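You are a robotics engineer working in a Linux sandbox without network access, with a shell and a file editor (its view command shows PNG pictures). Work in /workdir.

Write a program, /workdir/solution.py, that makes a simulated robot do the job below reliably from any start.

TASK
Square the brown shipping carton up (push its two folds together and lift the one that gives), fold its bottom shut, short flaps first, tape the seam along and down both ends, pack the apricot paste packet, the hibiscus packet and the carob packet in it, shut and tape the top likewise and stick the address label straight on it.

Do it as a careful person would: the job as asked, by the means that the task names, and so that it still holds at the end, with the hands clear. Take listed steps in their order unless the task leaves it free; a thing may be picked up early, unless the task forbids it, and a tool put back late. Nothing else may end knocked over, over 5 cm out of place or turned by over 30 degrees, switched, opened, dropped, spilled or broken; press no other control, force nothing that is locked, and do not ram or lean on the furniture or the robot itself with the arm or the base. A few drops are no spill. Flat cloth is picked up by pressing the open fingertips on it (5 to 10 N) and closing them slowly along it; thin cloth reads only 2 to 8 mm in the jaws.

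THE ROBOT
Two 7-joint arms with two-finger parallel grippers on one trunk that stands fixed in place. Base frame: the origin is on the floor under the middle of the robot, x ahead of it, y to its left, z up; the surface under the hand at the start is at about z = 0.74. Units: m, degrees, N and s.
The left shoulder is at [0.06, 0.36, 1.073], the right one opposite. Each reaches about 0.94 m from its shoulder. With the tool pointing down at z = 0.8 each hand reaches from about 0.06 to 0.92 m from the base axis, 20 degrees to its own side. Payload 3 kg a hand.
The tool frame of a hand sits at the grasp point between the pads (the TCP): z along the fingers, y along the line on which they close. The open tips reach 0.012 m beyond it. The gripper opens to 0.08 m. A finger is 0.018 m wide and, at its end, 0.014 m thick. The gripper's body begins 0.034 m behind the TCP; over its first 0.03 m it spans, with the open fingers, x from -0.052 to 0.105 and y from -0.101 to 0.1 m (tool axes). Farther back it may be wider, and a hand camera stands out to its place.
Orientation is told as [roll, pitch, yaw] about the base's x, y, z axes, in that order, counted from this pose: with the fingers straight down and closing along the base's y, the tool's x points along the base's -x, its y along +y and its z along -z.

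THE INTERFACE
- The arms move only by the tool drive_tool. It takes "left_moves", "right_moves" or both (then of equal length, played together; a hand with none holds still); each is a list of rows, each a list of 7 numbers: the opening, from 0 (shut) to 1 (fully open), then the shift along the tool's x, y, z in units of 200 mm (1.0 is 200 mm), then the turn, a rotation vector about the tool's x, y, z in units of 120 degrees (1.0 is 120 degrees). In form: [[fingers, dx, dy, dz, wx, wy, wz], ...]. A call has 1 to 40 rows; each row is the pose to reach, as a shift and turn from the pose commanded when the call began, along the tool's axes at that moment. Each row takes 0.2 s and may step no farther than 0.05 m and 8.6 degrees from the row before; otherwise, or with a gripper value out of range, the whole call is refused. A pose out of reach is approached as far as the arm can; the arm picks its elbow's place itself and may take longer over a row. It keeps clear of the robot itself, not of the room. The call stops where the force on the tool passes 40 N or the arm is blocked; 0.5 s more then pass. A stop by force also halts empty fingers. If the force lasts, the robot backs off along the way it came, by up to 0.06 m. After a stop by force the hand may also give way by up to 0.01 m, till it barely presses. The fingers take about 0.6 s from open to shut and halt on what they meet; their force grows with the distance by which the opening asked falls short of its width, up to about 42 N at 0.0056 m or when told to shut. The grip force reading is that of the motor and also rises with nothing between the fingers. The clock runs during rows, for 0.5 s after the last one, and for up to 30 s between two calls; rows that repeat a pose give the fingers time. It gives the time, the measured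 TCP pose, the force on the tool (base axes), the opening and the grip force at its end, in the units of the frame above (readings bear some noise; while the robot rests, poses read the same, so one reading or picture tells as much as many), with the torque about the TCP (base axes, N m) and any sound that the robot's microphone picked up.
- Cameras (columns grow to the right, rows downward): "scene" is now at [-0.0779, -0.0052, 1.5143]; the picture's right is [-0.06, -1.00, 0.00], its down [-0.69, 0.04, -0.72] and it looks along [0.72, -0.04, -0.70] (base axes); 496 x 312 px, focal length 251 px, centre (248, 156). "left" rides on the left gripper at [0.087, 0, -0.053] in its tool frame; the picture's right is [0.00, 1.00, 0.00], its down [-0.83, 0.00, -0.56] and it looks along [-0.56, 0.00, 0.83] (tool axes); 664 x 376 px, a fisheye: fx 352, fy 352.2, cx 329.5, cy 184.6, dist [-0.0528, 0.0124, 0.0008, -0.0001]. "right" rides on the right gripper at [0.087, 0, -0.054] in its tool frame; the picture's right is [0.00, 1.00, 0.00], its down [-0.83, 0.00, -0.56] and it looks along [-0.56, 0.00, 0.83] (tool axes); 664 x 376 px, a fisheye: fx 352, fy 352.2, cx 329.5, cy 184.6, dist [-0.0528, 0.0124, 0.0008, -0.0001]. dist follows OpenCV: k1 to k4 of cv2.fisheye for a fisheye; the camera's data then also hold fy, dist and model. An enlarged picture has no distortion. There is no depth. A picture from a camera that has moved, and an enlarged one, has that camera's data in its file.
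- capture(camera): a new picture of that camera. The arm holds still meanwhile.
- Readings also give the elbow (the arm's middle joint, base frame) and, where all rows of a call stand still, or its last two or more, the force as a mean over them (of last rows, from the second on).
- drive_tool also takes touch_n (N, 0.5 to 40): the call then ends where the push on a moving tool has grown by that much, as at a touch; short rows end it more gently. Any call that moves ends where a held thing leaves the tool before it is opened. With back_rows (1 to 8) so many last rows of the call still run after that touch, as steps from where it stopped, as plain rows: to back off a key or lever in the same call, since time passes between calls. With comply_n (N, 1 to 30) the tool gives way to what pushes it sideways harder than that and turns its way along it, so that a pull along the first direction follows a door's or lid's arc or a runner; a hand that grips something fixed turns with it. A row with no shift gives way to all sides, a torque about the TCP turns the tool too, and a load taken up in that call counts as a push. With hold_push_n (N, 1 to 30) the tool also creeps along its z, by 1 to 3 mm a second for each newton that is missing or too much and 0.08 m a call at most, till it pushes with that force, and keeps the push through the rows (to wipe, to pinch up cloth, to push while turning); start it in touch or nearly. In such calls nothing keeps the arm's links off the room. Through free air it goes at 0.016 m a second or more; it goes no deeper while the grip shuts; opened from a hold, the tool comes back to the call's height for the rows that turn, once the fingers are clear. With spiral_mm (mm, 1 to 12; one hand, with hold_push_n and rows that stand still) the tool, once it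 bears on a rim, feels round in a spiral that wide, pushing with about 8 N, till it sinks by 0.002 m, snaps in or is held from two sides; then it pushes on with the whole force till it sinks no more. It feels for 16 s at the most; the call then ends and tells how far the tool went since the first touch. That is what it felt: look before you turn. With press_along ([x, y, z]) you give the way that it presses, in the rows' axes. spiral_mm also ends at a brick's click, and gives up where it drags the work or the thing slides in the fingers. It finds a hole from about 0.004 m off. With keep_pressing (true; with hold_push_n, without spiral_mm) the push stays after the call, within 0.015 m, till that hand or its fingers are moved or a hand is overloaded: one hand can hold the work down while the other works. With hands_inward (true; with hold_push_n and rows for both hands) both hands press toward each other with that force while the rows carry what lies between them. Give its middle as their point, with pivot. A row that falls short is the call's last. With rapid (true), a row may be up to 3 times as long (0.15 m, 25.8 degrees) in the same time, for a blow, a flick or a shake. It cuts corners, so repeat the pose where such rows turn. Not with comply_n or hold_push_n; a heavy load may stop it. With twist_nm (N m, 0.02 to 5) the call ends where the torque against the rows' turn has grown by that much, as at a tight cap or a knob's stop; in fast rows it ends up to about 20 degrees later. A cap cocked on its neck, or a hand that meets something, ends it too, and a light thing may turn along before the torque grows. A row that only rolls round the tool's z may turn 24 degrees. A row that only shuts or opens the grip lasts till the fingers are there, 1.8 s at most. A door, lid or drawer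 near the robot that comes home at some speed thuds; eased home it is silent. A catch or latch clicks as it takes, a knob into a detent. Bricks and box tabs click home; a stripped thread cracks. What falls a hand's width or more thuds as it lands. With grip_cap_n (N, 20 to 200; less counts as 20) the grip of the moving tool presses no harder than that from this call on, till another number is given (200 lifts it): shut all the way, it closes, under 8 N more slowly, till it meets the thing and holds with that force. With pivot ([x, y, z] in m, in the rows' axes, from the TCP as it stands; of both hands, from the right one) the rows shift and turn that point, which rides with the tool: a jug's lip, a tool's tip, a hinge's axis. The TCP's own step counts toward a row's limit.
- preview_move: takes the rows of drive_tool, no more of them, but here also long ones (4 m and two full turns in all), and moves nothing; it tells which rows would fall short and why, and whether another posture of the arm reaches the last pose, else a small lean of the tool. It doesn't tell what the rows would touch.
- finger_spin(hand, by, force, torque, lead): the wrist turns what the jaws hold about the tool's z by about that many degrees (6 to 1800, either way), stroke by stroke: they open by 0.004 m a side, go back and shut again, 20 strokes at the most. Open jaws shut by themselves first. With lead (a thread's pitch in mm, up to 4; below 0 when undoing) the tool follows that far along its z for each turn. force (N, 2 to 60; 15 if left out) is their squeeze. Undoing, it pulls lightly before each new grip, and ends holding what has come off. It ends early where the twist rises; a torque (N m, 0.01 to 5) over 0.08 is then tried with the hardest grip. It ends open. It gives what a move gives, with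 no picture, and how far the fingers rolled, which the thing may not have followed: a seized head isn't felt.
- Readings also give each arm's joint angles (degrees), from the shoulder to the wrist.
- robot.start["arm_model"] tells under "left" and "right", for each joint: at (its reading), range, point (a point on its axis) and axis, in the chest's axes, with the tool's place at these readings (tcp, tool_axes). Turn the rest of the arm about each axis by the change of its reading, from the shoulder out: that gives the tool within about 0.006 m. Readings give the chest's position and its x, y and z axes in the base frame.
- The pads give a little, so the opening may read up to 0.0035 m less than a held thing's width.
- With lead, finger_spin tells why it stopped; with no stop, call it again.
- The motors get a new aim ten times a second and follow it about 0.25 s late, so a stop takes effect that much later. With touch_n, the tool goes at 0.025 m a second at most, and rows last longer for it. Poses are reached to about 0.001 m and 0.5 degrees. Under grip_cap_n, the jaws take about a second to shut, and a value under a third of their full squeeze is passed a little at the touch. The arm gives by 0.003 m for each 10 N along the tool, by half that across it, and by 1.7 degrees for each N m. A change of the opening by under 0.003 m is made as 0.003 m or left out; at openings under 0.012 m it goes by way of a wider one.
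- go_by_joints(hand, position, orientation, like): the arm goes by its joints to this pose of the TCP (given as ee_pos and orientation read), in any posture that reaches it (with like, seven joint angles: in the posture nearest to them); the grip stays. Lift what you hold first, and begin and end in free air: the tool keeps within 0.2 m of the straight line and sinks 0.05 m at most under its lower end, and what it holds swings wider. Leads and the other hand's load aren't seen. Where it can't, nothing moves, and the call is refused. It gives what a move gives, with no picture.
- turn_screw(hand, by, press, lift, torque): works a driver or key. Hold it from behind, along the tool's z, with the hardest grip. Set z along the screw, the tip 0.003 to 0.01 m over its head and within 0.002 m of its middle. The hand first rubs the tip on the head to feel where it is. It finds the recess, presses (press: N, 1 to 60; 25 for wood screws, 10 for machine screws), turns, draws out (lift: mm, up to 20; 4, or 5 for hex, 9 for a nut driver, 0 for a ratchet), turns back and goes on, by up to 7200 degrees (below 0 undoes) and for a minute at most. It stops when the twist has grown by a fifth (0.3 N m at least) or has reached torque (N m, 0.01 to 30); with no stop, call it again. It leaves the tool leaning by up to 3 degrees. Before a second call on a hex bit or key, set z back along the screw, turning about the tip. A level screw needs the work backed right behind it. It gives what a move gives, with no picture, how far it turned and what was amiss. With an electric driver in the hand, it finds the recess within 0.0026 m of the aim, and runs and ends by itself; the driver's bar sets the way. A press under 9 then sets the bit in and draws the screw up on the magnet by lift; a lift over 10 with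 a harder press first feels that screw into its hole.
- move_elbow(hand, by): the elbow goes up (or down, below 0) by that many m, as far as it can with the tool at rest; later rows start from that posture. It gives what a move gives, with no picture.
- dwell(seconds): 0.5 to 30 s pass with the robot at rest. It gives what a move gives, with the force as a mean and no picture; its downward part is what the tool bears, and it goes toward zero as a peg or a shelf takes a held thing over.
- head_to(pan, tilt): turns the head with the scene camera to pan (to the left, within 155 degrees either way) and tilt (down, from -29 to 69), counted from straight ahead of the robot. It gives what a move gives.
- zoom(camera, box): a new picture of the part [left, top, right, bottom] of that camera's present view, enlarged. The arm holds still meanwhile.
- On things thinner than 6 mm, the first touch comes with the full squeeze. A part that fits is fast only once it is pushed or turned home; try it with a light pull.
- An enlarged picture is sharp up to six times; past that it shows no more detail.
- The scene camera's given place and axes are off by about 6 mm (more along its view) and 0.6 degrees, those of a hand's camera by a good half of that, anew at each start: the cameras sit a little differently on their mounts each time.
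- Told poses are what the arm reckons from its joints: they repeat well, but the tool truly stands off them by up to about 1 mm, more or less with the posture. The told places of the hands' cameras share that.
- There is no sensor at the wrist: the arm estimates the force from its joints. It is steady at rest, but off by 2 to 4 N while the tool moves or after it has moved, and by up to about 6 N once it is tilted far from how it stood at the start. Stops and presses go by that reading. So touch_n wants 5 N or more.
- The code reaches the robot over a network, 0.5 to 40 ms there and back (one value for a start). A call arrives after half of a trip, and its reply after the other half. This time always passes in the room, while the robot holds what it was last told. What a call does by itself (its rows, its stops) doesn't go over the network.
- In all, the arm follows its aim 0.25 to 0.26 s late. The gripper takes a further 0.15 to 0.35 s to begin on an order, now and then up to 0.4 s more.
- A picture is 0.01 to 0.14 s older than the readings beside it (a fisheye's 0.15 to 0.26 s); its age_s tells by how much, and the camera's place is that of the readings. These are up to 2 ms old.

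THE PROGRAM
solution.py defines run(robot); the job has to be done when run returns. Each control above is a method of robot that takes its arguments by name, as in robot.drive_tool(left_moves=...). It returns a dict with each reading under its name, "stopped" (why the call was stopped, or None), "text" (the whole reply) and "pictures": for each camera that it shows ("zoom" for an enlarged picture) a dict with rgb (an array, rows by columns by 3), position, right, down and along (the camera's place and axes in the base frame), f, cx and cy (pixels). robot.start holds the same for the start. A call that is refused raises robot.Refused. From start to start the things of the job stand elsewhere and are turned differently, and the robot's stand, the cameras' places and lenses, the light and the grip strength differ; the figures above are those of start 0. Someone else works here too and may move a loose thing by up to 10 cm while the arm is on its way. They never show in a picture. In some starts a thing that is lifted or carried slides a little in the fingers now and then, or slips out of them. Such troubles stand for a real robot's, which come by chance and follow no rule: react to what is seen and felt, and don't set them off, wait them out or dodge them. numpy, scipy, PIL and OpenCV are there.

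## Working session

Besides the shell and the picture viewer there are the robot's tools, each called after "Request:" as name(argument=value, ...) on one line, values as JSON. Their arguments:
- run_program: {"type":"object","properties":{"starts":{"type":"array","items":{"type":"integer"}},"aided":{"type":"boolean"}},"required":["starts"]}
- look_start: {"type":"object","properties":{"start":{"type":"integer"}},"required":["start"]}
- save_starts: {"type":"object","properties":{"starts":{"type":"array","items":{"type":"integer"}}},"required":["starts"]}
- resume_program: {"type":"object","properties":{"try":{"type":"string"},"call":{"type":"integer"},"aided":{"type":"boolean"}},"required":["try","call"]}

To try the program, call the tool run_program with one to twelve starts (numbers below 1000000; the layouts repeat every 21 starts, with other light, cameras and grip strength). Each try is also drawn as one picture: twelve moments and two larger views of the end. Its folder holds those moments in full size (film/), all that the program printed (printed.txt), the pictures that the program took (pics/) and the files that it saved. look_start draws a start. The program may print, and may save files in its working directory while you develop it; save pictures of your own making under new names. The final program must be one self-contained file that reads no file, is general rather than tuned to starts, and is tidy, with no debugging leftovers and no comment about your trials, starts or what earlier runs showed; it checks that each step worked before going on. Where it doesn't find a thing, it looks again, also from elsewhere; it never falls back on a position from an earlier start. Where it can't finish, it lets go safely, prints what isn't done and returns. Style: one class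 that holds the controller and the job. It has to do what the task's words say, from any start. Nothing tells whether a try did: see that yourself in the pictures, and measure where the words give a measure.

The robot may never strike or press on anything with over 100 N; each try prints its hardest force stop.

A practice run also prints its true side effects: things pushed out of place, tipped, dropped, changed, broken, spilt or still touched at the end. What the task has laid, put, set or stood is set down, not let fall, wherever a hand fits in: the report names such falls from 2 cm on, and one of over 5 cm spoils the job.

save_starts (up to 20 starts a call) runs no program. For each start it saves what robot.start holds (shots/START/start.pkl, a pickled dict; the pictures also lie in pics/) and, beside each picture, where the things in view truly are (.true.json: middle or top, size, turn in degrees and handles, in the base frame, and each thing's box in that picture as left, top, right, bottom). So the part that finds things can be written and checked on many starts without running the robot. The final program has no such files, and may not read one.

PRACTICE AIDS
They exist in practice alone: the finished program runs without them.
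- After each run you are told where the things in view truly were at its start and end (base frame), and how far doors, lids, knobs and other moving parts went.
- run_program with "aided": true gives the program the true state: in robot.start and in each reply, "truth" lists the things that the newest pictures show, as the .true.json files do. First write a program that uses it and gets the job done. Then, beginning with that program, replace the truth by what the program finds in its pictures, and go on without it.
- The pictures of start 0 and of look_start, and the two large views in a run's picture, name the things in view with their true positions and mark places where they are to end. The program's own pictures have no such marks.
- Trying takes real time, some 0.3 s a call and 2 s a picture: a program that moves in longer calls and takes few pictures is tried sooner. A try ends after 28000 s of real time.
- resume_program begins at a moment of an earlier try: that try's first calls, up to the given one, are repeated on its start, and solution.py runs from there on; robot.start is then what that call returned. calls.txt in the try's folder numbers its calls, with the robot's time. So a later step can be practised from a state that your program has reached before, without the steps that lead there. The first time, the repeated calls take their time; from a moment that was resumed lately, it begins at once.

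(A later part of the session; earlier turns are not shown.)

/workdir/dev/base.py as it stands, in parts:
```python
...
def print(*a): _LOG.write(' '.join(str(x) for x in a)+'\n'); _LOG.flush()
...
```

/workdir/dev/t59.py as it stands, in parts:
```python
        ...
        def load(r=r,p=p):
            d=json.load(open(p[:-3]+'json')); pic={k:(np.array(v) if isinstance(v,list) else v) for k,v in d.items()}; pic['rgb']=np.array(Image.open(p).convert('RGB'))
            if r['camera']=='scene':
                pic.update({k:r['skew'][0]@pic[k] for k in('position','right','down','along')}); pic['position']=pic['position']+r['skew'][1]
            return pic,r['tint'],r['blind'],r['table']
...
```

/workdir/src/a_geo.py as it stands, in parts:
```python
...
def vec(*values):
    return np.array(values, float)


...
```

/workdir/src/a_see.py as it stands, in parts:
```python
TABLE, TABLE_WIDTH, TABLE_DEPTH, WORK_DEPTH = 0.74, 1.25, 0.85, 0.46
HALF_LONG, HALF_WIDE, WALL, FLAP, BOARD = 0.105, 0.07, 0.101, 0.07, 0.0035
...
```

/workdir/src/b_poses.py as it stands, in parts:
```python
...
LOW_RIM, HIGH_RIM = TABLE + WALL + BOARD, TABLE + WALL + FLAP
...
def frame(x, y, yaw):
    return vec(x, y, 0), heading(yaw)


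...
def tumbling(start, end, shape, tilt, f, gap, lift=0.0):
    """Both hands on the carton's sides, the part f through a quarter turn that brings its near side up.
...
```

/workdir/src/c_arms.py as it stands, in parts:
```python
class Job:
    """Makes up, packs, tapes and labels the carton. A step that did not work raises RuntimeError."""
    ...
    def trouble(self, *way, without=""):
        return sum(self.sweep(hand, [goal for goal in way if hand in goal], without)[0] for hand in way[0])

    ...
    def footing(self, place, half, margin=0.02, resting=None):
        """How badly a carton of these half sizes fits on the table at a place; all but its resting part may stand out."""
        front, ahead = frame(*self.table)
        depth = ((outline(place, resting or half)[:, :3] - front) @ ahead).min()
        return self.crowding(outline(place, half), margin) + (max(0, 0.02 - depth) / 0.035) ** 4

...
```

```bash
cd /workdir && cat src/d_look.py; cat dev/mk.sh; cat dev/dbg.py
```

```text
    # ---------------------------------------------------------------- looking

    def blind(self, camera):
        """Spheres round the parts of the robot that a camera may have in view, and round the gun while it is held."""
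        parts = [carried(fingers(self.aim[hand][2]), *self.pose(hand)) + (0, 0, 0, 0.004) if hand == camera else
                 spheres(hand, self.reading(hand, "joint angles"), self.aim[hand][2]) + (0, 0, 0, 0.015) for hand in HANDS]
        if self.has_gun("left"):
            parts.append(carried(GUN_IN_HAND, *self.pose("left")) + (0, 0, 0, 0.012))
        return np.vstack(parts)

    def shoot(self, camera, corners=None):
        """A new picture with what is needed to chart it; that of the head is enlarged round the given corners."""
        if camera in HANDS:
            self.wait(0.5)
            picture = self.robot.capture(camera=camera)["pictures"][camera]
        else:
            pixels = np.clip(project(self.head, corners), 0, self.head["rgb"].shape[1::-1])
            picture = shifted(self.robot.zoom(camera=camera, box=[int(v) for v in (*pixels.min(0), *pixels.max(0))])["pictures"]["zoom"], *self.skew)
        return picture, self.tint[camera], self.blind(camera), self.table

    def on_table(self, x, y):
        front, ahead = frame(*self.table)
        return 0 < (vec(x, y, 0) - front) @ ahead < WORK_DEPTH and abs((vec(x, y, 0) - front) @ left_of(ahead)) < TABLE_WIDTH / 2

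    def find_table(self, shots):
        views = [chart(*shot, vec(0.8, 0, TABLE), 1.2, 0.01) for shot in shots]
        rows, columns = np.nonzero(sum(view["table"] for view in views) > 0.5)
        if len(rows) < 1000:
            raise RuntimeError("the table is not in view")
        middle = views[0]["corner"] + 0.01 * vec(np.median(columns), np.median(rows), 0)
        fits = [fit(views, table_model, (*(middle - 0.35 * heading(yaw))[:2], yaw), (0.08, 0.08, 10)) for yaw in range(-60, 61, 30)]
        self.table = max(fits, key=lambda place: agreement(views, table_model(*place)))

    def choose_parks(self):
        """Finds each hand a place that is clear of the walls, of the other arm's work and of the head's view of the table's middle."""
        def cost(hand, goal):
            strain, (balls,) = self.sweep(hand, [goal])
            apart = math.dist(goal[hand][0][:2], middle[:2])
            return strain + self.crowding(balls, 0.05) + max(0, -gap(balls[6:], view)) / 0.01 + max(apart - 0.55, 10 * (0.55 - apart))

        front, ahead = frame(*self.table)
        eye, middle = vec(*self.robot.start["pictures"]["scene"]["position"]), front + 0.2 * ahead + 0.05 * left_of(ahead) + 0.85 * Z
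        view = np.array([(*(eye + (middle - eye) * f), 0.27 * f) for f in np.linspace(0.2, 1, 12)])
        for hand in HANDS:
            goals = [{hand: (SHOULDER[hand] + 0.42 * heading(bearing) + 0.05 * Z, leaning(ahead, 0, -1), 1.0)} for bearing in range(-60, 61, 5)]
            self.parks.update(min(goals, key=functools.partial(cost, hand)))
        self.robot.head_to(pan=yaw_of(middle - eye), tilt=42)
        self.head = self.robot.capture(camera="scene")["pictures"]["scene"]

    def spot(self, name, shot, centre, span, pitch):
        """How like a thing the best match in one picture is, and its place. A good match where it was seen last counts first."""
        model, colour, size, height = THINGS[name]
        views = [chart(*shot, flat(centre) + (TABLE + height) * Z, span, pitch)]
        fits = [fit(views, model, self.places[name])] if name in self.places else []
        if not fits or likeness(views, model(*fits[0])) < 0.45:
            fits += search(views, model, colour, size, self.on_table)
        return max(((likeness(views, model(*place)), place) for place in fits if abs(place - centre)[:2].max() < span - 0.04),
                   key=lambda match: match[0], default=(-1, None))

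    def survey(self, *names):
        """Looks for things from the parking places and, while one is missing, from along the table's edge."""
        front, ahead = frame(*self.table)
        self.park()
        shots = [self.shoot(hand) for hand in HANDS] + [self.shoot("scene", block(*self.table, (0.25, 0, 0.05), (0.25, 0.62, 0.05)))]
        viewpoints = [("left", 0.33), ("right", -0.3), ("left", 0.05), ("right", -0.05)]
        while True:
            for name in list(names):
                sightings = [self.spot(name, shot, front + 0.23 * ahead, 0.65, 0.003) for shot in shots]
                best, place = max(sightings, key=lambda sighting: sighting[0])
                if best > LIKE:
                    alike = [other for like, other in sightings if like > 0.7 * best and math.dist(other[:2], place[:2]) < 0.03]
                    self.places[name] = vec(*np.mean(alike, 0)[:2], place[2])
                    names = [other for other in names if other != name]
            if not names:
                return
            if not viewpoints:
                raise RuntimeError("not found: " + ", ".join(names))
            hand, side = viewpoints.pop(0)
            self.swing_to(hand, self.hover({hand: (front + 0.08 * ahead + side * left_of(ahead), leaning(ahead, 0, -1), 1.0)}, 1.1))
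            shots = [self.shoot(hand)]
            self.park(hand)

    def see_carton(self, model, *guesses):
        """The carton's place and shape in the head's picture, near one of the guesses or wherever it has got to."""
        x, y, yaw, *shape = guesses[0]
        shot = self.shoot("scene", block(x, y, 0, (0, 0, 0.12), (0.24, 0.28, 0.12)))
        views = [chart(*shot, vec(x, y, TABLE + 0.12), 0.35, 0.0015, blur=1.5)]
        fits = [fit(views, model, guess) for guess in guesses]
        if max(likeness(views, model(*values)) for values in fits) < 0.5:
            fits += search(views, model, "brown", 0.2, self.on_table, yaw + vec(-24, -12, 0, 12, 24), shape)
        values = max(fits, key=lambda values: agreement(views, model(*values)))
        if likeness(views, model(*values)) < 0.2:
            raise RuntimeError("the carton does not have the shape that it should")
        return values

    def see_flat(self, *guesses):
        self.park()
        self.places["carton"] = self.see_carton(flat_model, *guesses)
        return self.places["carton"]

    def measure_box(self, place, short, long):
        """Measures the standing carton; the arguments tell where it is expected and how its flaps are bent."""
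        values = self.see_carton(box_model(self.rim), (*place, min(short, 72), min(long, 72)))
        self.box, self.bends = values[:3], possible(self.rim, *values[3:])

    def see_box(self, place, short, long):
        self.park()
        self.measure_box(place, short, long)

    def see_label(self, model, place, height):
        """How like a model the head's picture is round a place, and the place that fits best."""
        shot = self.shoot("scene", block(*place, (0, 0, height), (0.14, 0.14, 0.04)))
        views = [chart(*shot, vec(*place[:2], TABLE + height), 0.15, 0.0012, blur=1.5)]
        found = fit(views, model, place, (0.005, 0.005, 3))
        return likeness(views, model(*found)), found

    def see_droop(self):
        """By how many degrees the gun's roller hangs down from the jaws, going by the handle in the hand's picture."""
        picture, tint, *_ = self.shoot("left")
        p, R = self.pose("left")
        back = GUN_AXES @ R.T
        view = chart(shifted(picture, back, GRIP - back @ p), tint, (), None, vec(-0.115, -0.022, 0.015), 0.04, 0.0002)
        droop, sunk, *_ = fit([view], handle_model, (0, 0, 0, 0), (4, 0.004, 0.002, 3))
        return droop + math.degrees(sunk / (ROLLER - GRIP)[0])

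    def measure_flat(self):
        """Measures the flat carton from two opposite sides, so that a hand camera's errors cancel, and sets the head right by it."""
        self.skew = np.eye(3), np.zeros(3)
        before = self.see_flat(self.places["carton"])
        centre = frame(*before)[0]
        hand = min(HANDS, key=lambda hand: np.linalg.norm(centre - SHOULDER[hand]))
        out = unit(flat(centre - SHOULDER[hand]))
        fits, slots = [], 0
        for d in (left_of(out), -left_of(out)):
            self.approach({hand: (centre - 0.08 * out - 0.11 * d + 1.02 * Z, leaning(d, 0, -1), 1.0)}, height=1.02)
            views = [chart(*self.shoot(hand), centre + (TABLE + 0.01) * Z, 0.3, 0.0012, blur=2)]
            fits.append(fit(views, flat_model, before))
            slots += agreement(views, slots_model(*fits[-1])) - agreement(views, slots_model(*fits[-1] + 180 * Z))
        after = self.see_flat(before)
        if math.dist(before[:2], after[:2]) > 0.012 or math.dist(fits[0][:2], fits[1][:2]) > 0.05:
            raise RuntimeError("the carton has moved")
        seen, true = self.see_carton(flat_model, (*after, 0)), np.mean(fits, 0)
        spin = turn(Z, true[2] - seen[2])
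        self.skew = spin, flat(true) - spin @ flat(seen) - Z * seen[3] / 1000
        self.places["carton"] = true + 180 * (slots < 0) * Z

    def reach_for(self, name, grasps):
        """Brings a hand close to a thing, looking at it from there until it is where it was thought; gives the easiest grasp."""
        for _ in range(4):
            place = self.places[name]
            choice = self.easiest(grasps(place), name, 0.5 * np.arange(len(grasps(place))))
            way = grasps(place)[choice]
            (hand,) = way[0]
            self.approach(*way)
            shot = self.shoot(hand)
            like, found = self.spot(name, shot, place, 0.22, 0.0012)
            if like > LIKE:
                found = refit_label(shot, found) if name == "label" else found
                found[2] = place[2] + wrap(found[2] - place[2], 180 if name in PACKETS else 360)
                self.places[name] = found
                if near(found, place, 0.02, 12):
                    return grasps(found)[choice][1:]
            else:
                self.survey(name)
        raise RuntimeError(f"the {name} was not where it had been seen")
#!/bin/bash
# mk.sh first last tries [run folders to take the state from; RUN:STEP gives another first step]
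cd /workdir; cat src/a_geo.py src/a_see.py src/b_poses.py src/c_arms.py src/d_look.py src/e_steps.py dev/dbg.py > solution.py
python3 - "$@" <<'P'
import sys,pickle,base64,zlib
first,last,tries=map(int,sys.argv[1:4]); s='\ndef run(robot):\n    j=Dev(robot); first=%d\n'%first
if len(sys.argv)>4:
    ds=[]
    for r in sys.argv[4:]:
        r,k=(r.split(':')+[first])[:2]; r=r.replace('runs/','')
        d=pickle.load(open('runs/%s/state%02d.pkl'%(r,int(k)),'rb')); print(r,'resume at call',d['n']); ds.append({**d,'first':int(k),'head':{**d['head'],'rgb':0*d['head']['rgb']}})
    s+='    import base64,zlib; ds=pickle.loads(zlib.decompress(base64.b64decode(%r)))\n'%base64.b64encode(zlib.compress(pickle.dumps(ds)))
    s+='    d=min(ds,key=lambda d:sum(math.dist(d["aim"][h][0],j.aim[h][0]) for h in HANDS)+0.001*abs(d.get("time",j.state["time"])-j.state["time"])+(math.dist(d["C"],j.robot.T["C"]["centre"]) if "C" in d and "C" in j.robot.T else 0)); j.robot.n=d.pop("n"); first=d.pop("first"); j.__dict__.update(d)\n'
import os; s+='    '+os.environ.get('EXTRA','pass')+'\n'
open('solution.py','a').write(s+'    j.drive(first,%d,%d)\n'%(last,tries))
P
python3 -m pyflakes solution.py 2>/dev/null; python3 -c "import ast;ast.parse(open('solution.py').read())"


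# ---- development helpers
import sys, pickle, copy, traceback, time as _time
class Slow(BaseException): pass
_LOG=open('log.txt','w')
def log(*a): _LOG.write(' '.join(str(x) for x in a)+'\n'); _LOG.flush()
def truth(out): return {t['name'].replace('brown shipping carton','C').strip():t for t in out.get('truth',[])}
def fmt(a,k=1,n=0): return '['+' '.join('%.*f'%(n,x*k) for x in a)+']'
def where():
    f=sys._getframe(); names=[]
    while f:
        n=f.f_code.co_name
        if n not in ('where','f','<module>','<listcomp>','<genexpr>','<lambda>','<dictcomp>','run','drive','move'): names.append(n)
        if n=='drive': break
        f=f.f_back
    return '.'.join(names[::-1])
def true_place(T,name):
    k={'carton':'C','label':'address label','tape gun':'red tape gun'}.get(name,name)
    if k not in T: return None
    c=vec(*T[k]['centre']); y=T[k]['yaw']; a=heading(y)
    if name=='carton': c=c+0.07*a
    if name=='label': y+=90
    if name=='tape gun': c=c+0.037*a+0.006*left_of(a)
    return vec(c[0],c[1],y)
class Spy:
    def __init__(s,r): s.r=r; s.start=r.start; s.Refused=r.Refused; s.n=0; s.T=truth(r.start); s.t=r.start["time"]; s.slow=0; s.patience=2500; s.tell=4
    def __getattr__(s,name):
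        def f(**kw):
            s.n+=1; t0=_time.time()
            try: o=getattr(s.r,name)(**kw)
            except s.Refused as e:
                log('#%d'%s.n,where(),name,'REFUSED',str(e)[:200])
                if _time.time()-t0>200: log('   NOTE SLOW',s.n,_time.time()-t0); raise Slow
                raise
            dt=_time.time()-t0; rt=max(1,o.get('time',s.t)-s.t); s.t=o.get('time',s.t)
            if dt>20+12*rt:
                log('   NOTE SLOW',s.n,'%.0f s for %.1f'%(dt,rt)); s.slow+=dt
                if s.slow>s.patience: raise Slow
            s.T.update(truth(o)); T=truth(o); line='#%d t%.0f %s %s'%(s.n,o.get('time',-1),where(),name[:2])+(' REAL%.0f'%dt if dt>s.tell+3*rt else '')
            for h in HANDS:
                if h+'_moves' in kw or kw.get('hand')==h: line+=' | %s%s F%s T%s o%.1f q%s'%(h[0].upper(),fmt(o[h+'_ee_pos'],1000),fmt(o[h+'_wrist_force']),fmt(o[h+'_torque'],1,2),1000*o[h+'_opening'],fmt(o[h+'_joint angles']))
            line+=' || '+' '.join('%s=%.0f'%(''.join(w[0] for w in n.split()[1:]),t['now']) for n,t in sorted(T.items()) if 'now' in t and abs(t['now'])>1.5 and 'back wall' not in n)
            if 'C' in T: line+=' C%s y%.0f t%s'%(fmt(T['C']['centre'],1000),T['C']['yaw'],T['C']['tilt'])
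            if 'left_opening' in o and o['left_grip_force']>8 and o['left_opening']>0.01:
                Rh=Rotation.from_euler('xyz',o['left_orientation'],degrees=True).as_matrix()@TOOL_DOWN
                for n,t in T.items():
                    d=Rh.T@(vec(*t.get('centre',(0,0,0)))-o['left_ee_pos'])
                    if (n=='red tape gun' and np.linalg.norm(d)<0.12) or (n.endswith('packet') and np.linalg.norm(d)<0.04): line+=' HELD '+n[:5]+fmt(d,1000)+'g%.0f'%o['left_grip_force']+' tilt%s/%.0f'%(t['tilt'],math.degrees(math.acos(min(1,(Rh@GUN_AXES.T)[2,2]))))
            log(line)
            note=[l[:200] for l in o['text'].split('\n') if name in('drive_tool','go_by_joints','dwell') and not l.startswith(('left_','right_','time','chest','head','truth','left joints','right joints','stops so far','hardest press'))]
            if note: log('   NOTE',s.n,note)
            return o
        return f
class Dev(Job):
    def __init__(s,robot): super().__init__(Spy(robot)); s.k=0; s.dump=[]
    def shoot(s,camera,corners=None):
        shot=super().shoot(camera,corners); s.k+=1
        pickle.dump({'n':s.robot.n,'camera':camera,'where':where(),'tint':shot[1],'blind':shot[2],'skew':s.skew,'T':s.robot.T,'table':s.table,'places':dict(s.places),'rim':s.rim,'box':s.box,'bends':s.bends},open('shot%03d.pkl'%s.robot.n,'wb')); return shot
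    def spot(s,name,shot,centre,span,pitch):
        like,p=super().spot(name,shot,centre,span,pitch); t=true_place(s.robot.T,name)
        log('   SPOT',name,'%.2f'%like,p is not None and fmt(p*(1000,1000,1)),'err',None if t is None or p is None else fmt((*1000*(p-t)[:2],wrap(p[2]-t[2],180)))); return like,p
    def see_carton(s,model,*guess):
        global likeness
        keep=likeness
        def spy(*a): s.like=keep(*a); return s.like
        likeness=spy
        try: v=super().see_carton(model,*guess)
        finally: likeness=keep
        T=s.robot.T; t=None
        if 'C' in T:
            c=flat(T['C']['centre']); u=heading(T['C']['yaw']); n=left_of(u)
            t=c+0.07*u if model is flat_model else c+u*(0.07-run_in(v[3])) if model is tube_model else c+n*0.0718*np.sign(n@(flat(v[:3])-c))
        log('   SEE',model.__name__,'%.2f'%s.like,fmt(v[:2],1000),fmt(v[2:]),'err',t is not None and fmt((*1000*(v[:2]-t[:2]),wrap(v[2]-T['C']['yaw'],180)),1,1)); return v
    def see_label(s,model,place,height):
        like,p=super().see_label(model,place,height); t=true_place(s.robot.T,'label')
        log('   LABEL',model.__name__,'%.2f'%like,'off',fmt((p-place)*(1000,1000,1),1,1),'true off',t is not None and fmt((*1000*(t-place)[:2],wrap(t[2]-place[2],180)),1,1)); return like,p
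    def best_gun_way(s,top):
        w=super().best_gun_way(top); log('   WAY',w[-1][2:],'grip %.1f'%s.reading('left','grip_force')); return w
    def see_droop(s):
        v=super().see_droop(); log('   SAG %.1f'%v); return v
    def measure_flat(s):
        super().measure_flat(); t=true_place(s.robot.T,'carton'); p=s.places['carton']
        log('   FLAT',fmt(p*(1000,1000,1)),'skew',fmt(s.skew[1]+s.skew[0]@flat(p)-flat(p),1000,1),'%.1f'%yaw_of(s.skew[0][:,0]),'err',t is not None and fmt((*1000*(p-t)[:2],wrap(p[2]-t[2])),1,1))
    def best_place(s,costs,yaws):
        p=super().best_place(costs,yaws); log('   PLAN',costs.__name__,fmt(p*(1000,1000,1)),fmt(costs(p),1,1),s.gun_way and 'far %.0f'%s.gun_way[-1][2]); return p
    KEEP=('gun_way','homes','aim','tint','places','parks','load','table','head','bench','berth','dock','box','bends','skew','rim','taped','creased')
    def back_off(s):
        try: super().back_off()
        except Exception as e: log('BACKOFF FAILED',repr(e)); raise
    def drive(s,first=0,last=99,tries=2):
        class Stop(Exception): pass
        def wrapped(k,what,step):
            n=[0]
            def f():
                if not n[0]: pickle.dump({'n':s.robot.n,'time':s.state['time'],**{a:copy.deepcopy(getattr(s,a)) for a in s.KEEP}},open('state%02d.pkl'%k,'wb'))
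                n[0]+=1; log('STEP',k,what,'at call',s.robot.n,'t=%.0f'%s.state['time'])
                try: step()
                except (RuntimeError,s.robot.Refused) as e:
                    log('FAILED',k,repr(e),'|',' < '.join('%s:%d'%(f.name,f.lineno) for f in traceback.extract_tb(e.__traceback__)[::-1]))
                    if n[0]>=tries: print('GAVE UP',k,what,e); raise Stop
                    raise
            return what,f
        steps=[wrapped(k,*x) for k,x in list(enumerate(s.steps()))[first:last]]; s.steps=lambda:list(steps)
        try: s.work(); log('DONE t=%.0f'%s.state['time'])
        except (Stop,Slow): pass
```

```bash
cd /workdir; grep -l "did not stick to the far end" runs/*/log.txt | tail; for r in $(grep -l "did not stick to the far end" runs/*/log.txt | tail -4); do echo == $r; grep -n "FAILED\|snap\|WAY" $r | cut -c1-170; done; ls runs/*/state07.pkl runs/*/state16.pkl | tr '\n' ' '
```

```text
runs/090_start14/log.txt
runs/090_start2/log.txt
runs/091_start15/log.txt
runs/092_start12/log.txt
runs/092_start15/log.txt
runs/096_start15/log.txt
== runs/091_start15/log.txt
217:   NOTE 163 ['heard: snap']
248:FAILED 7 RuntimeError('the tape did not stick to the far end') | run_tape:1441 < tape:1361 < f:1650
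370:   NOTE 291 ['heard: snap']
== runs/092_start12/log.txt
271:   NOTE 212 ['heard: snap']
272:FAILED 7 RuntimeError('the tape did not stick to the far end') | run_tape:1461 < tape:1380 < f:1671
396:   NOTE 316 ['heard: snap']
401:FAILED 7 RuntimeError('the tape did not stick to the far end') | run_tape:1461 < tape:1380 < f:1671
522:   NOTE 423 ['heard: snap']
527:FAILED 7 RuntimeError('the tape did not stick to the far end') | run_tape:1461 < tape:1380 < f:1671
== runs/092_start15/log.txt
244:   NOTE 184 ['heard: snap']
558:   NOTE 454 ['heard: snap']
563:FAILED 16 RuntimeError('the tape did not stick to the far end') | run_tape:1461 < tape:1380 < f:1671
685:   NOTE 562 ['heard: snap']
690:FAILED 16 RuntimeError('the tape did not stick to the far end') | run_tape:1461 < tape:1380 < f:1671
761:   NOTE 628 ['heard: snap, rip']
817:   NOTE 673 ['heard: snap']
822:FAILED 16 RuntimeError('the tape did not stick to the far end') | run_tape:1461 < tape:1380 < f:1671
== runs/096_start15/log.txt
173:   WAY (64, 8) grip 22.2
253:   NOTE 194 ['heard: snap']
259:FAILED 7 RuntimeError('the tape did not stick to the far end') | run_tape:1471 < tape:1391 < f:1686
300:   WAY (66, 8) grip 22.2
371:   NOTE 290 ['heard: snap']
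626:   WAY (64, 0) grip 21.3
696:   NOTE 567 ['heard: rip, snap, rip']
699:   NOTE 569 ['heard: snap']
runs/046_start0/state07.pkl runs/048_start0/state07.pkl runs/048_start2/state07.pkl runs/049_start0/state07.pkl runs/050_start0/state07.pkl runs/051_start0/state07.pkl runs/052_start0/state07.pkl runs/053_start0/state07.pkl runs/053_start2/state07.pkl runs/053_start4/state07.pkl runs/054_start0/state07.pkl runs/055_start4/state07.pkl runs/058_start4/state07.pkl runs/062_start0/state16.pkl runs/064_start4/state16.pkl runs/065_start16/state07.pkl runs/065_start16/state16.pkl runs/065_start2/state07.pkl runs/065_start5/state07.pkl runs/065_start7/state07.pkl runs/065_start7/state16.pkl runs/066_start1/state07.pkl runs/066_start1/state16.pkl runs/066_start16/state07.pkl runs/066_start16/state16.pkl runs/066_start2/state07.pkl runs/066_start4/state07.pkl runs/066_start4/state16.pkl runs/066_start5/state07.pkl runs/066_start5/state16.pkl runs/066_start9/state07.pkl runs/067_start1/state07.pkl runs/067_start1/state16.pkl runs/067_start2/state07.pkl runs/067_start2/state16.pkl runs/067_start3/state07.pkl runs/067_start3/state16.pkl runs/067_start4/state07.pkl runs/067_start4/state16.pkl runs/067_start6/state07.pkl runs/067_start9/state07.pkl runs/069_start10/state07.pkl runs/069_start11/state07.pkl runs/069_start12/state07.pkl runs/069_start13/state07.pkl runs/069_start13/state16.pkl runs/069_start14/state07.pkl runs/082_start10/state07.pkl runs/082_start12/state07.pkl runs/082_start14/state07.pkl runs/082_start14/state16.pkl runs/082_start5/state07.pkl runs/082_start5/state16.pkl runs/082_start8/state07.pkl runs/082_start8/state16.pkl runs/085_start10/state07.pkl runs/085_start10/state16.pkl runs/085_start11/state07.pkl runs/085_start11/state16.pkl runs/085_start12/state07.pkl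 runs/085_start12/state16.pkl runs/085_start14/state07.pkl runs/085_start14/state16.pkl runs/085_start15/state07.pkl runs/085_start15/state16.pkl runs/085_start17/state07.pkl runs/085_start17/state16.pkl runs/085_start18/state07.pkl runs/085_start18/state16.pkl runs/085_start19/state07.pkl runs/085_start19/state16.pkl runs/085_start20/state07.pkl runs/085_start20/state16.pkl runs/085_start9/state07.pkl runs/085_start9/state16.pkl runs/086_start14/state16.pkl runs/090_start1/state07.pkl runs/090_start13/state07.pkl runs/090_start13/state16.pkl runs/090_start14/state07.pkl runs/090_start16/state07.pkl runs/090_start19/state07.pkl runs/090_start19/state16.pkl runs/090_start2/state07.pkl runs/090_start20/state07.pkl runs/090_start20/state16.pkl runs/090_start3/state07.pkl runs/090_start3/state16.pkl runs/090_start4/state07.pkl runs/090_start6/state07.pkl runs/090_start6/state16.pkl runs/090_start7/state07.pkl runs/090_start7/state16.pkl runs/091_start1/state07.pkl runs/091_start12/state07.pkl runs/091_start14/state07.pkl runs/091_start15/state07.pkl runs/091_start16/state07.pkl runs/091_start2/state07.pkl runs/091_start22/state07.pkl runs/091_start25/state07.pkl runs/091_start4/state07.pkl runs/092_start0/state07.pkl runs/092_start0/state16.pkl runs/092_start1/state07.pkl runs/092_start1/state16.pkl runs/092_start10/state07.pkl runs/092_start10/state16.pkl runs/092_start12/state07.pkl runs/092_start14/state07.pkl runs/092_start14/state16.pkl runs/092_start15/state07.pkl runs/092_start15/state16.pkl runs/092_start16/state07.pkl runs/092_start16/state16.pkl runs/092_start18/state07.pkl runs/092_start18/state16.pkl runs/092_start2/state07.pkl runs/092_start2/state16.pkl runs/092_start4/state07.pkl runs/092_start4/state16.pkl runs/092_start5/state07.pkl runs/092_start5/state16.pkl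 runs/092_start9/state07.pkl runs/092_start9/state16.pkl runs/096_start1/state07.pkl runs/096_start1/state16.pkl runs/096_start12/state07.pkl runs/096_start12/state16.pkl runs/096_start15/state07.pkl runs/096_start15/state16.pkl runs/096_start16/state07.pkl runs/096_start16/state16.pkl runs/096_start24/state07.pkl runs/096_start24/state16.pkl runs/096_start27/state07.pkl runs/096_start27/state16.pkl runs/096_start32/state07.pkl runs/096_start32/state16.pkl runs/096_start34/state07.pkl runs/096_start34/state16.pkl runs/096_start38/state07.pkl runs/096_start38/state16.pkl runs/096_start40/state07.pkl runs/096_start40/state16.pkl runs/096_start46/state07.pkl runs/096_start46/state16.pkl runs/096_start8/state07.pkl runs/096_start8/state16.pkl 
```

View /workdir/runs/097_start67/film.png

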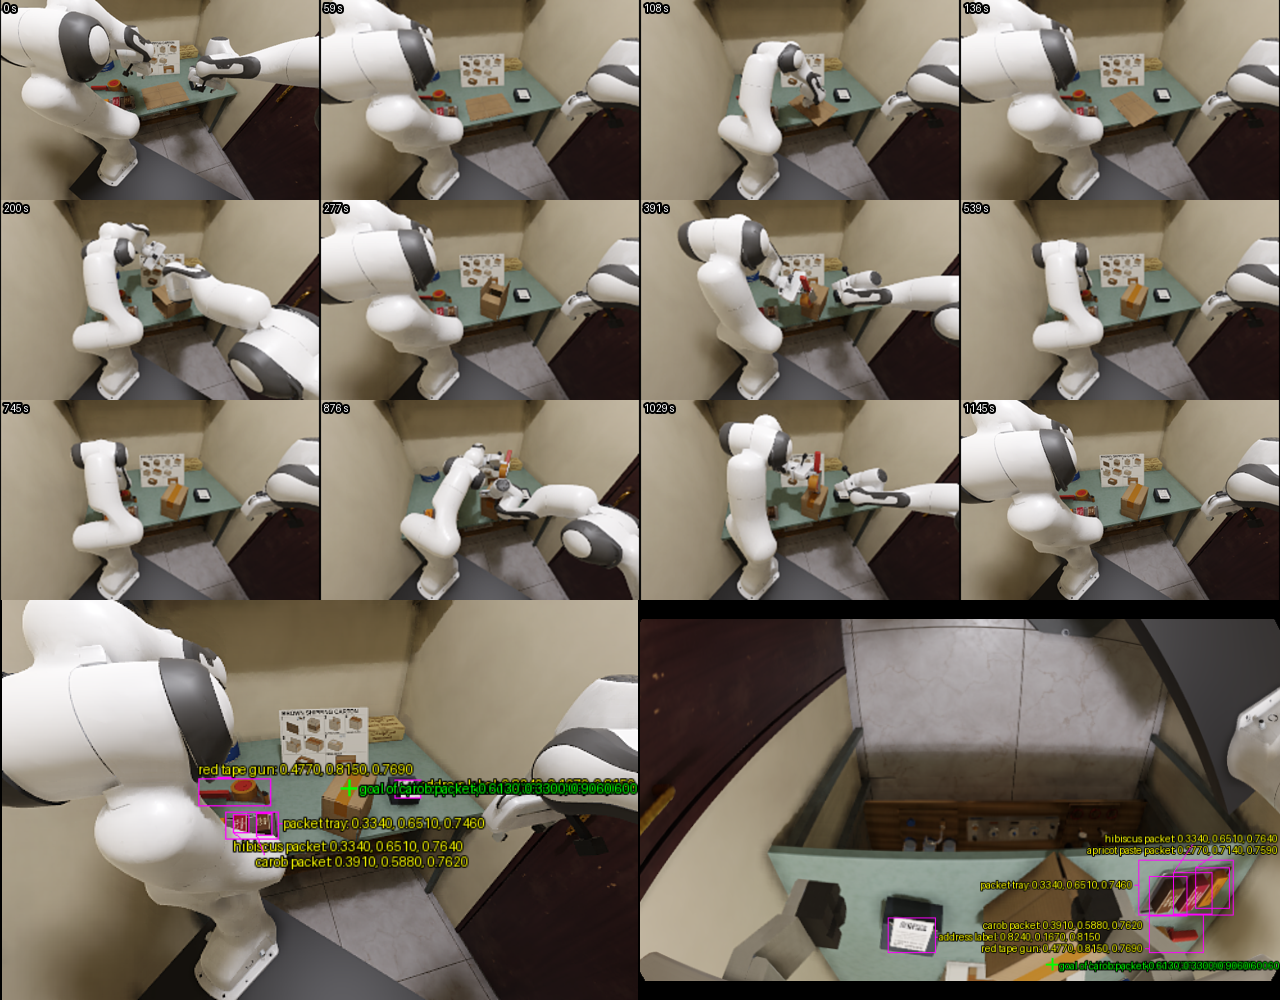

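```bash
cd /workdir && mkdir -p tmp && cat > tmp/rt.py <<'E'
import pickle,sys,glob,types,time
src=''.join(open('src/%s.py'%n).read() for n in 'head a_geo a_see b_poses c_arms d_look e_steps'.split())
exec(src)
def job(path):
    d=pickle.load(open(path,'rb')); j=Job.__new__(Job); j.__dict__.update(d); return j
def clamp(place,half,h,gap,lean=38,lift=0):
    return tumbling(place,place,(half,0,h,0,lean),0,0,gap,lift)
for r in sys.argv[1:]:
    for st,rim in (('07',HIGH_RIM),('16',LOW_RIM)):
        try: j=job('runs/%s/state%s.pkl'%(r,st))
        except FileNotFoundError: continue
        print(r,st,'table',np.round(j.table,2),'dock',np.round(j.dock,2),'bench',np.round(j.bench,2))
        for nm,c in (('dock',j.dock),('bench',j.bench)):
            print(' ',nm,'foot',[round(j.footing((*c[:2],y),(HALF_LONG+BOARD,HALF_WIDE+BOARD)),1) for y in range(0,180,30)])
            for half in (HALF_WIDE,HALF_LONG):
                print('   ',half,' '.join('%d:%.0f'%(k,j.trouble(clamp(vec(*c[:2],k),half+BOARD,rim-TABLE-0.035,0.015))) for k in range(30,166,15)))
E
python tmp/rt.py 096_start46 096_start1 096_start16 096_start15 096_start12 096_start8
```

```text
096_start46 07 table [ 0.5   0.28 44.6 ] dock [0.62 0.31 7.88] bench [ 0.63  0.31 89.58]
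  dock foot [np.float64(2.5), np.float64(1.5), np.float64(1.6), np.float64(2.4), np.float64(0.0), np.float64(0.0)]
    0.07 30:0 45:1 60:1 75:0 90:0 105:0 120:62 135:68 150:74 165:80
    0.105 30:8 45:1 60:1 75:0 90:0 105:0 120:62 135:70 150:76 165:82
  bench foot [np.float64(0.7), np.float64(0.3), np.float64(0.4), np.float64(0.7), np.float64(0.0), np.float64(0.0)]
    0.07 30:0 45:1 60:1 75:0 90:0 105:0 120:63 135:70 150:75 165:81
    0.105 30:61 45:1 60:1 75:0 90:0 105:0 120:63 135:71 150:77 165:83
096_start46 16 table [ 0.5   0.28 44.6 ] dock [0.62 0.31 7.88] bench [ 0.63  0.31 89.58]
  dock foot [np.float64(2.5), np.float64(1.5), np.float64(1.6), np.float64(2.4), np.float64(0.0), np.float64(0.0)]
    0.07 30:0 45:1 60:1 75:0 90:0 105:0 120:63 135:78 150:129 165:81
    0.105 30:60 45:1 60:1 75:0 90:0 105:0 120:62 135:91 150:145 165:119
  bench foot [np.float64(0.7), np.float64(0.3), np.float64(0.4), np.float64(0.7), np.float64(0.0), np.float64(0.0)]
    0.07 30:0 45:1 60:1 75:0 90:0 105:0 120:64 135:97 150:133 165:83
    0.105 30:61 45:1 60:1 75:0 90:0 105:0 120:64 135:112 150:146 165:122
096_start1 07 table [ 0.48  0.28 45.92] dock [0.62 0.31 8.56] bench [ 0.6   0.33 88.3 ]
  dock foot [np.float64(1.1), np.float64(0.7), np.float64(0.6), np.float64(1.2), np.float64(0.0), np.float64(0.0)]
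    0.07 30:0 45:1 60:1 75:0 90:0 105:0 120:62 135:68 150:74 165:79
    0.105 30:5 45:1 60:1 75:0 90:0 105:0 120:62 135:69 150:76 165:81
  bench foot [np.float64(1.0), np.float64(0.6), np.float64(0.5), np.float64(1.1), np.float64(0.0), np.float64(0.0)]
    0.07 30:0 45:1 60:1 75:0 90:0 105:0 120:61 135:68 150:73 165:79
    0.105 30:0 45:1 60:1 75:0 90:0 105:0 120:61 135:69 150:76 165:81
096_start1 16 table [ 0.48  0.28 45.92] dock [0.62 0.31 8.56] bench [ 0.6   0.33 88.3 ]
  dock foot [np.float64(1.1), np.float64(0.7), np.float64(0.6), np.float64(1.2), np.float64(0.0), np.float64(0.0)]
    0.07 30:0 45:1 60:1 75:0 90:0 105:0 120:62 135:99 150:143 165:106
    0.105 30:7 45:1 60:1 75:0 90:0 105:0 120:62 135:113 150:144 165:136
  bench foot [np.float64(1.0), np.float64(0.6), np.float64(0.5), np.float64(1.1), np.float64(0.0), np.float64(0.0)]
    0.07 30:0 45:1 60:1 75:0 90:0 105:0 120:62 135:90 150:110 165:79
    0.105 30:0 45:1 60:1 75:0 90:0 105:0 120:62 135:103 150:144 165:106
096_start16 07 table [ 0.5   0.28 44.02] dock [0.61 0.32 5.87] bench [ 0.59  0.35 86.56]
  dock foot [np.float64(1.6), np.float64(0.8), np.float64(1.0), np.float64(1.5), np.float64(0.0), np.float64(0.0)]
    0.07 30:0 45:1 60:1 75:0 90:0 105:0 120:62 135:69 150:74 165:80
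    0.105 30:3 45:1 60:1 75:0 90:0 105:0 120:62 135:69 150:77 165:82
  bench foot [np.float64(1.1), np.float64(0.5), np.float64(0.6), np.float64(1.0), np.float64(0.0), np.float64(0.0)]
    0.07 30:0 45:0 60:1 75:0 90:0 105:0 120:62 135:68 150:74 165:80
    0.105 30:0 45:1 60:1 75:0 90:0 105:0 120:62 135:70 150:77 165:82
096_start16 16 table [ 0.5   0.28 44.02] dock [0.61 0.32 5.87] bench [ 0.59  0.35 86.56]
  dock foot [np.float64(1.6), np.float64(0.8), np.float64(1.0), np.float64(1.5), np.float64(0.0), np.float64(0.0)]
    0.07 30:0 45:1 60:1 75:0 90:0 105:0 120:63 135:82 150:93 165:80
    0.105 30:3 45:1 60:1 75:0 90:0 105:0 120:97 135:139 150:108 165:82
  bench foot [np.float64(1.1), np.float64(0.5), np.float64(0.6), np.float64(1.0), np.float64(0.0), np.float64(0.0)]
    0.07 30:0 45:1 60:1 75:0 90:0 105:0 120:63 135:69 150:75 165:80
    0.105 30:0 45:1 60:1 75:0 90:0 105:0 120:62 135:84 150:85 165:82
096_start15 07 table [ 0.55 -0.08 -0.16] dock [ 0.69  0.   27.13] bench [ 6.80e-01 -5.00e-02  9.01e+01]
  dock foot [np.float64(0.0), np.float64(0.1), np.float64(0.0), np.float64(0.0), np.float64(0.0), np.float64(0.1)]
    0.07 30:67 45:62 60:0 75:0 90:0 105:0 120:0 135:62 150:67 165:71
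    0.105 30:69 45:64 60:0 75:0 90:0 105:0 120:0 135:64 150:70 165:74
  bench foot [np.float64(0.0), np.float64(0.3), np.float64(0.0), np.float64(0.0), np.float64(0.0), np.float64(0.3)]
    0.07 30:68 45:62 60:0 75:0 90:0 105:0 120:0 135:3 150:65 165:68
    0.105 30:70 45:64 60:0 75:0 90:0 105:0 120:1 135:62 150:68 165:72
096_start15 16 table [ 0.55 -0.08 -0.16] dock [ 0.69  0.   27.13] bench [ 6.80e-01 -5.00e-02  9.01e+01]
  dock foot [np.float64(0.0), np.float64(0.1), np.float64(0.0), np.float64(0.0), np.float64(0.0), np.float64(0.1)]
    0.07 30:71 45:94 60:0 75:0 90:0 105:0 120:0 135:62 150:68 165:72
    0.105 30:97 45:96 60:8 75:0 90:0 105:0 120:0 135:64 150:70 165:75
  bench foot [np.float64(0.0), np.float64(0.3), np.float64(0.0), np.float64(0.0), np.float64(0.0), np.float64(0.3)]
    0.07 30:68 45:63 60:0 75:0 90:0 105:0 120:0 135:5 150:65 165:70
    0.105 30:71 45:84 60:3 75:0 90:0 105:0 120:0 135:63 150:68 165:73
096_start12 07 table [0.53 0.01 0.27] dock [ 6.800e-01 -1.000e-02  2.642e+01] bench [ 6.900e-01 -1.000e-02  9.017e+01]
  dock foot [np.float64(0.0), np.float64(0.0), np.float64(0.0), np.float64(0.0), np.float64(0.0), np.float64(0.0)]
    0.07 30:67 45:62 60:0 75:0 90:0 105:0 120:0 135:61 150:66 165:70
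    0.105 30:69 45:63 60:0 75:0 90:0 105:0 120:0 135:63 150:69 165:73
  bench foot [np.float64(0.0), np.float64(0.0), np.float64(0.0), np.float64(0.0), np.float64(0.0), np.float64(0.0)]
    0.07 30:68 45:63 60:0 75:0 90:0 105:0 120:0 135:62 150:67 165:71
    0.105 30:71 45:65 60:0 75:0 90:0 105:0 120:0 135:64 150:70 165:74
096_start12 16 table [0.53 0.01 0.27] dock [ 6.800e-01 -1.000e-02  2.642e+01] bench [ 6.900e-01 -1.000e-02  9.017e+01]
  dock foot [np.float64(0.0), np.float64(0.0), np.float64(0.0), np.float64(0.0), np.float64(0.0), np.float64(0.0)]
    0.07 30:67 45:62 60:0 75:0 90:0 105:0 120:0 135:62 150:67 165:71
    0.105 30:70 45:64 60:0 75:0 90:0 105:0 120:0 135:63 150:69 165:74
  bench foot [np.float64(0.0), np.float64(0.0), np.float64(0.0), np.float64(0.0), np.float64(0.0), np.float64(0.0)]
    0.07 30:69 45:63 60:0 75:0 90:0 105:0 120:0 135:63 150:68 165:72
    0.105 30:71 45:65 60:0 75:0 90:0 105:0 120:0 135:65 150:70 165:76
096_start8 07 table [ 0.54 -0.09 -0.28] dock [ 6.700e-01 -2.000e-02  2.544e+01] bench [ 0.67 -0.09 87.4 ]
  dock foot [np.float64(0.0), np.float64(0.1), np.float64(0.0), np.float64(0.0), np.float64(0.0), np.float64(0.1)]
    0.07 30:67 45:61 60:0 75:0 90:0 105:0 120:0 135:4 150:65 165:69
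    0.105 30:69 45:63 60:0 75:0 90:0 105:0 120:0 135:62 150:68 165:73
  bench foot [np.float64(0.0), np.float64(0.3), np.float64(0.0), np.float64(0.0), np.float64(0.0), np.float64(0.3)]
    0.07 30:68 45:63 60:0 75:0 90:0 105:0 120:0 135:1 150:63 165:66
    0.105 30:70 45:64 60:0 75:0 90:0 105:0 120:0 135:7 150:66 165:70
096_start8 16 table [ 0.54 -0.09 -0.28] dock [ 6.700e-01 -2.000e-02  2.544e+01] bench [ 0.67 -0.09 87.4 ]
  dock foot [np.float64(0.0), np.float64(0.1), np.float64(0.0), np.float64(0.0), np.float64(0.0), np.float64(0.1)]
    0.07 30:67 45:68 60:0 75:0 90:0 105:0 120:0 135:7 150:66 165:71
    0.105 30:70 45:95 60:0 75:0 90:0 105:0 120:0 135:63 150:69 165:74
  bench foot [np.float64(0.0), np.float64(0.3), np.float64(0.0), np.float64(0.0), np.float64(0.0), np.float64(0.3)]
    0.07 30:69 45:63 60:0 75:0 90:0 105:0 120:0 135:1 150:63 165:67
    0.105 30:71 45:64 60:0 75:0 90:0 105:0 120:0 135:61 150:66 165:71
```

```bash
cd /workdir && cat > tmp/rt2.py <<'E'
import pickle,sys,glob,types,time
src=''.join(open('src/%s.py'%n).read() for n in 'head a_geo a_see b_poses c_arms d_look e_steps'.split())
exec(src)
def job(path):
    d=pickle.load(open(path,'rb')); j=Job.__new__(Job); j.__dict__.update(d); return j
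def clamp(place,half,h,gap,lean,tilt):
    return tumbling(place,place,(half,0,h,0,lean),tilt,0,gap,0)
for r in sys.argv[1:]:
    for st,rim in (('16',LOW_RIM),):
        j=job('runs/%s/state%s.pkl'%(r,st))
        print(r,st,'table',np.round(j.table,2),'dock',np.round(j.dock,2),'bench',np.round(j.bench,2))
        front,ahead=frame(*j.table)
        for nm,c in (('dock',j.dock),('near',j.dock-0.03*ahead)):
            for lean,tilt in ((12,0),(20,0),(28,0),(46,25),(46,40)):
                print('   ',nm,lean,tilt,' '.join('%d:%.0f'%(k,j.trouble(clamp(vec(*c[:2],k),HALF_LONG+BOARD,rim-TABLE-(0.02 if tilt==0 else 0.035),0.015,lean,tilt))) for k in range(0,166,15)))
E
python tmp/rt2.py 096_start46 096_start15 096_start12
```

```text
096_start46 16 table [ 0.5   0.28 44.6 ] dock [0.62 0.31 7.88] bench [ 0.63  0.31 89.58]
    dock 12 0 0:0 15:0 30:0 45:0 60:0 75:0 90:0 105:0 120:63 135:67 150:72 165:77
    dock 20 0 0:0 15:0 30:0 45:0 60:0 75:0 90:0 105:0 120:62 135:68 150:73 165:79
    dock 28 0 0:4 15:1 30:0 45:0 60:1 75:0 90:0 105:0 120:62 135:71 150:81 165:85
    dock 46 25 0:66 15:64 30:60 45:0 60:0 75:1 90:0 105:1 120:0 135:98 150:173 165:135
    dock 46 40 0:128 15:64 30:5 45:0 60:0 75:2 90:1 105:2 120:2 135:106 150:216 165:132
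    near 12 0 0:0 15:0 30:0 45:0 60:0 75:0 90:0 105:0 120:1 135:65 150:70 165:74
    near 20 0 0:0 15:0 30:0 45:0 60:0 75:0 90:0 105:0 120:1 135:65 150:71 165:76
    near 28 0 0:0 15:0 30:0 45:0 60:1 75:0 90:0 105:0 120:1 135:66 150:78 165:83
    near 46 25 0:64 15:61 30:0 45:0 60:0 75:1 90:0 105:1 120:0 135:63 150:159 165:126
    near 46 40 0:66 15:61 30:0 45:0 60:0 75:3 90:2 105:2 120:2 135:6 150:210 165:115
096_start15 16 table [ 0.55 -0.08 -0.16] dock [ 0.69  0.   27.13] bench [ 6.80e-01 -5.00e-02  9.01e+01]
    dock 12 0 0:68 15:66 30:63 45:0 60:0 75:0 90:0 105:0 120:0 135:0 150:63 165:66
    dock 20 0 0:71 15:68 30:65 45:3 60:0 75:0 90:0 105:0 120:0 135:4 150:65 165:68
    dock 28 0 0:74 15:71 30:67 45:62 60:0 75:0 90:0 105:0 120:0 135:62 150:67 165:71
    dock 46 25 0:84 15:97 30:84 45:64 60:20 75:0 90:0 105:0 120:0 135:8 150:68 165:74
    dock 46 40 0:82 15:132 30:83 45:52 60:30 75:1 90:1 105:1 120:4 135:1 150:66 165:72
    near 12 0 0:65 15:63 30:1 45:0 60:0 75:0 90:0 105:0 120:0 135:0 150:2 165:63
    near 20 0 0:68 15:66 30:62 45:1 60:0 75:0 90:0 105:0 120:0 135:1 150:62 165:66
    near 28 0 0:71 15:68 30:64 45:1 60:0 75:0 90:0 105:0 120:0 135:1 150:64 165:68
    near 46 25 0:75 15:86 30:80 45:53 60:1 75:0 90:0 105:0 120:1 135:3 150:65 165:71
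    near 46 40 0:74 15:97 30:72 45:52 60:37 75:1 90:1 105:1 120:37 135:1 150:63 165:69
096_start12 16 table [0.53 0.01 0.27] dock [ 6.800e-01 -1.000e-02  2.642e+01] bench [ 6.900e-01 -1.000e-02  9.017e+01]
    dock 12 0 0:68 15:66 30:63 45:0 60:0 75:0 90:0 105:0 120:0 135:0 150:62 165:65
    dock 20 0 0:71 15:68 30:65 45:3 60:0 75:0 90:0 105:0 120:0 135:1 150:64 165:68
    dock 28 0 0:74 15:71 30:67 45:62 60:0 75:0 90:0 105:0 120:0 135:62 150:67 165:70
    dock 46 25 0:108 15:73 30:68 45:5 60:0 75:0 90:0 105:0 120:0 135:4 150:67 165:73
    dock 46 40 0:107 15:71 30:65 45:1 60:4 75:1 90:1 105:1 120:5 135:1 150:65 165:71
    near 12 0 0:65 15:63 30:1 45:0 60:0 75:0 90:0 105:0 120:0 135:0 150:0 165:62
    near 20 0 0:68 15:66 30:62 45:1 60:0 75:0 90:0 105:0 120:0 135:1 150:62 165:65
    near 28 0 0:71 15:68 30:64 45:1 60:0 75:0 90:0 105:0 120:0 135:1 150:64 165:67
    near 46 25 0:75 15:71 30:65 45:2 60:1 75:0 90:0 105:0 120:1 135:2 150:65 165:70
    near 46 40 0:73 15:69 30:63 45:1 60:38 75:1 90:1 105:1 120:37 135:1 150:62 165:68
```

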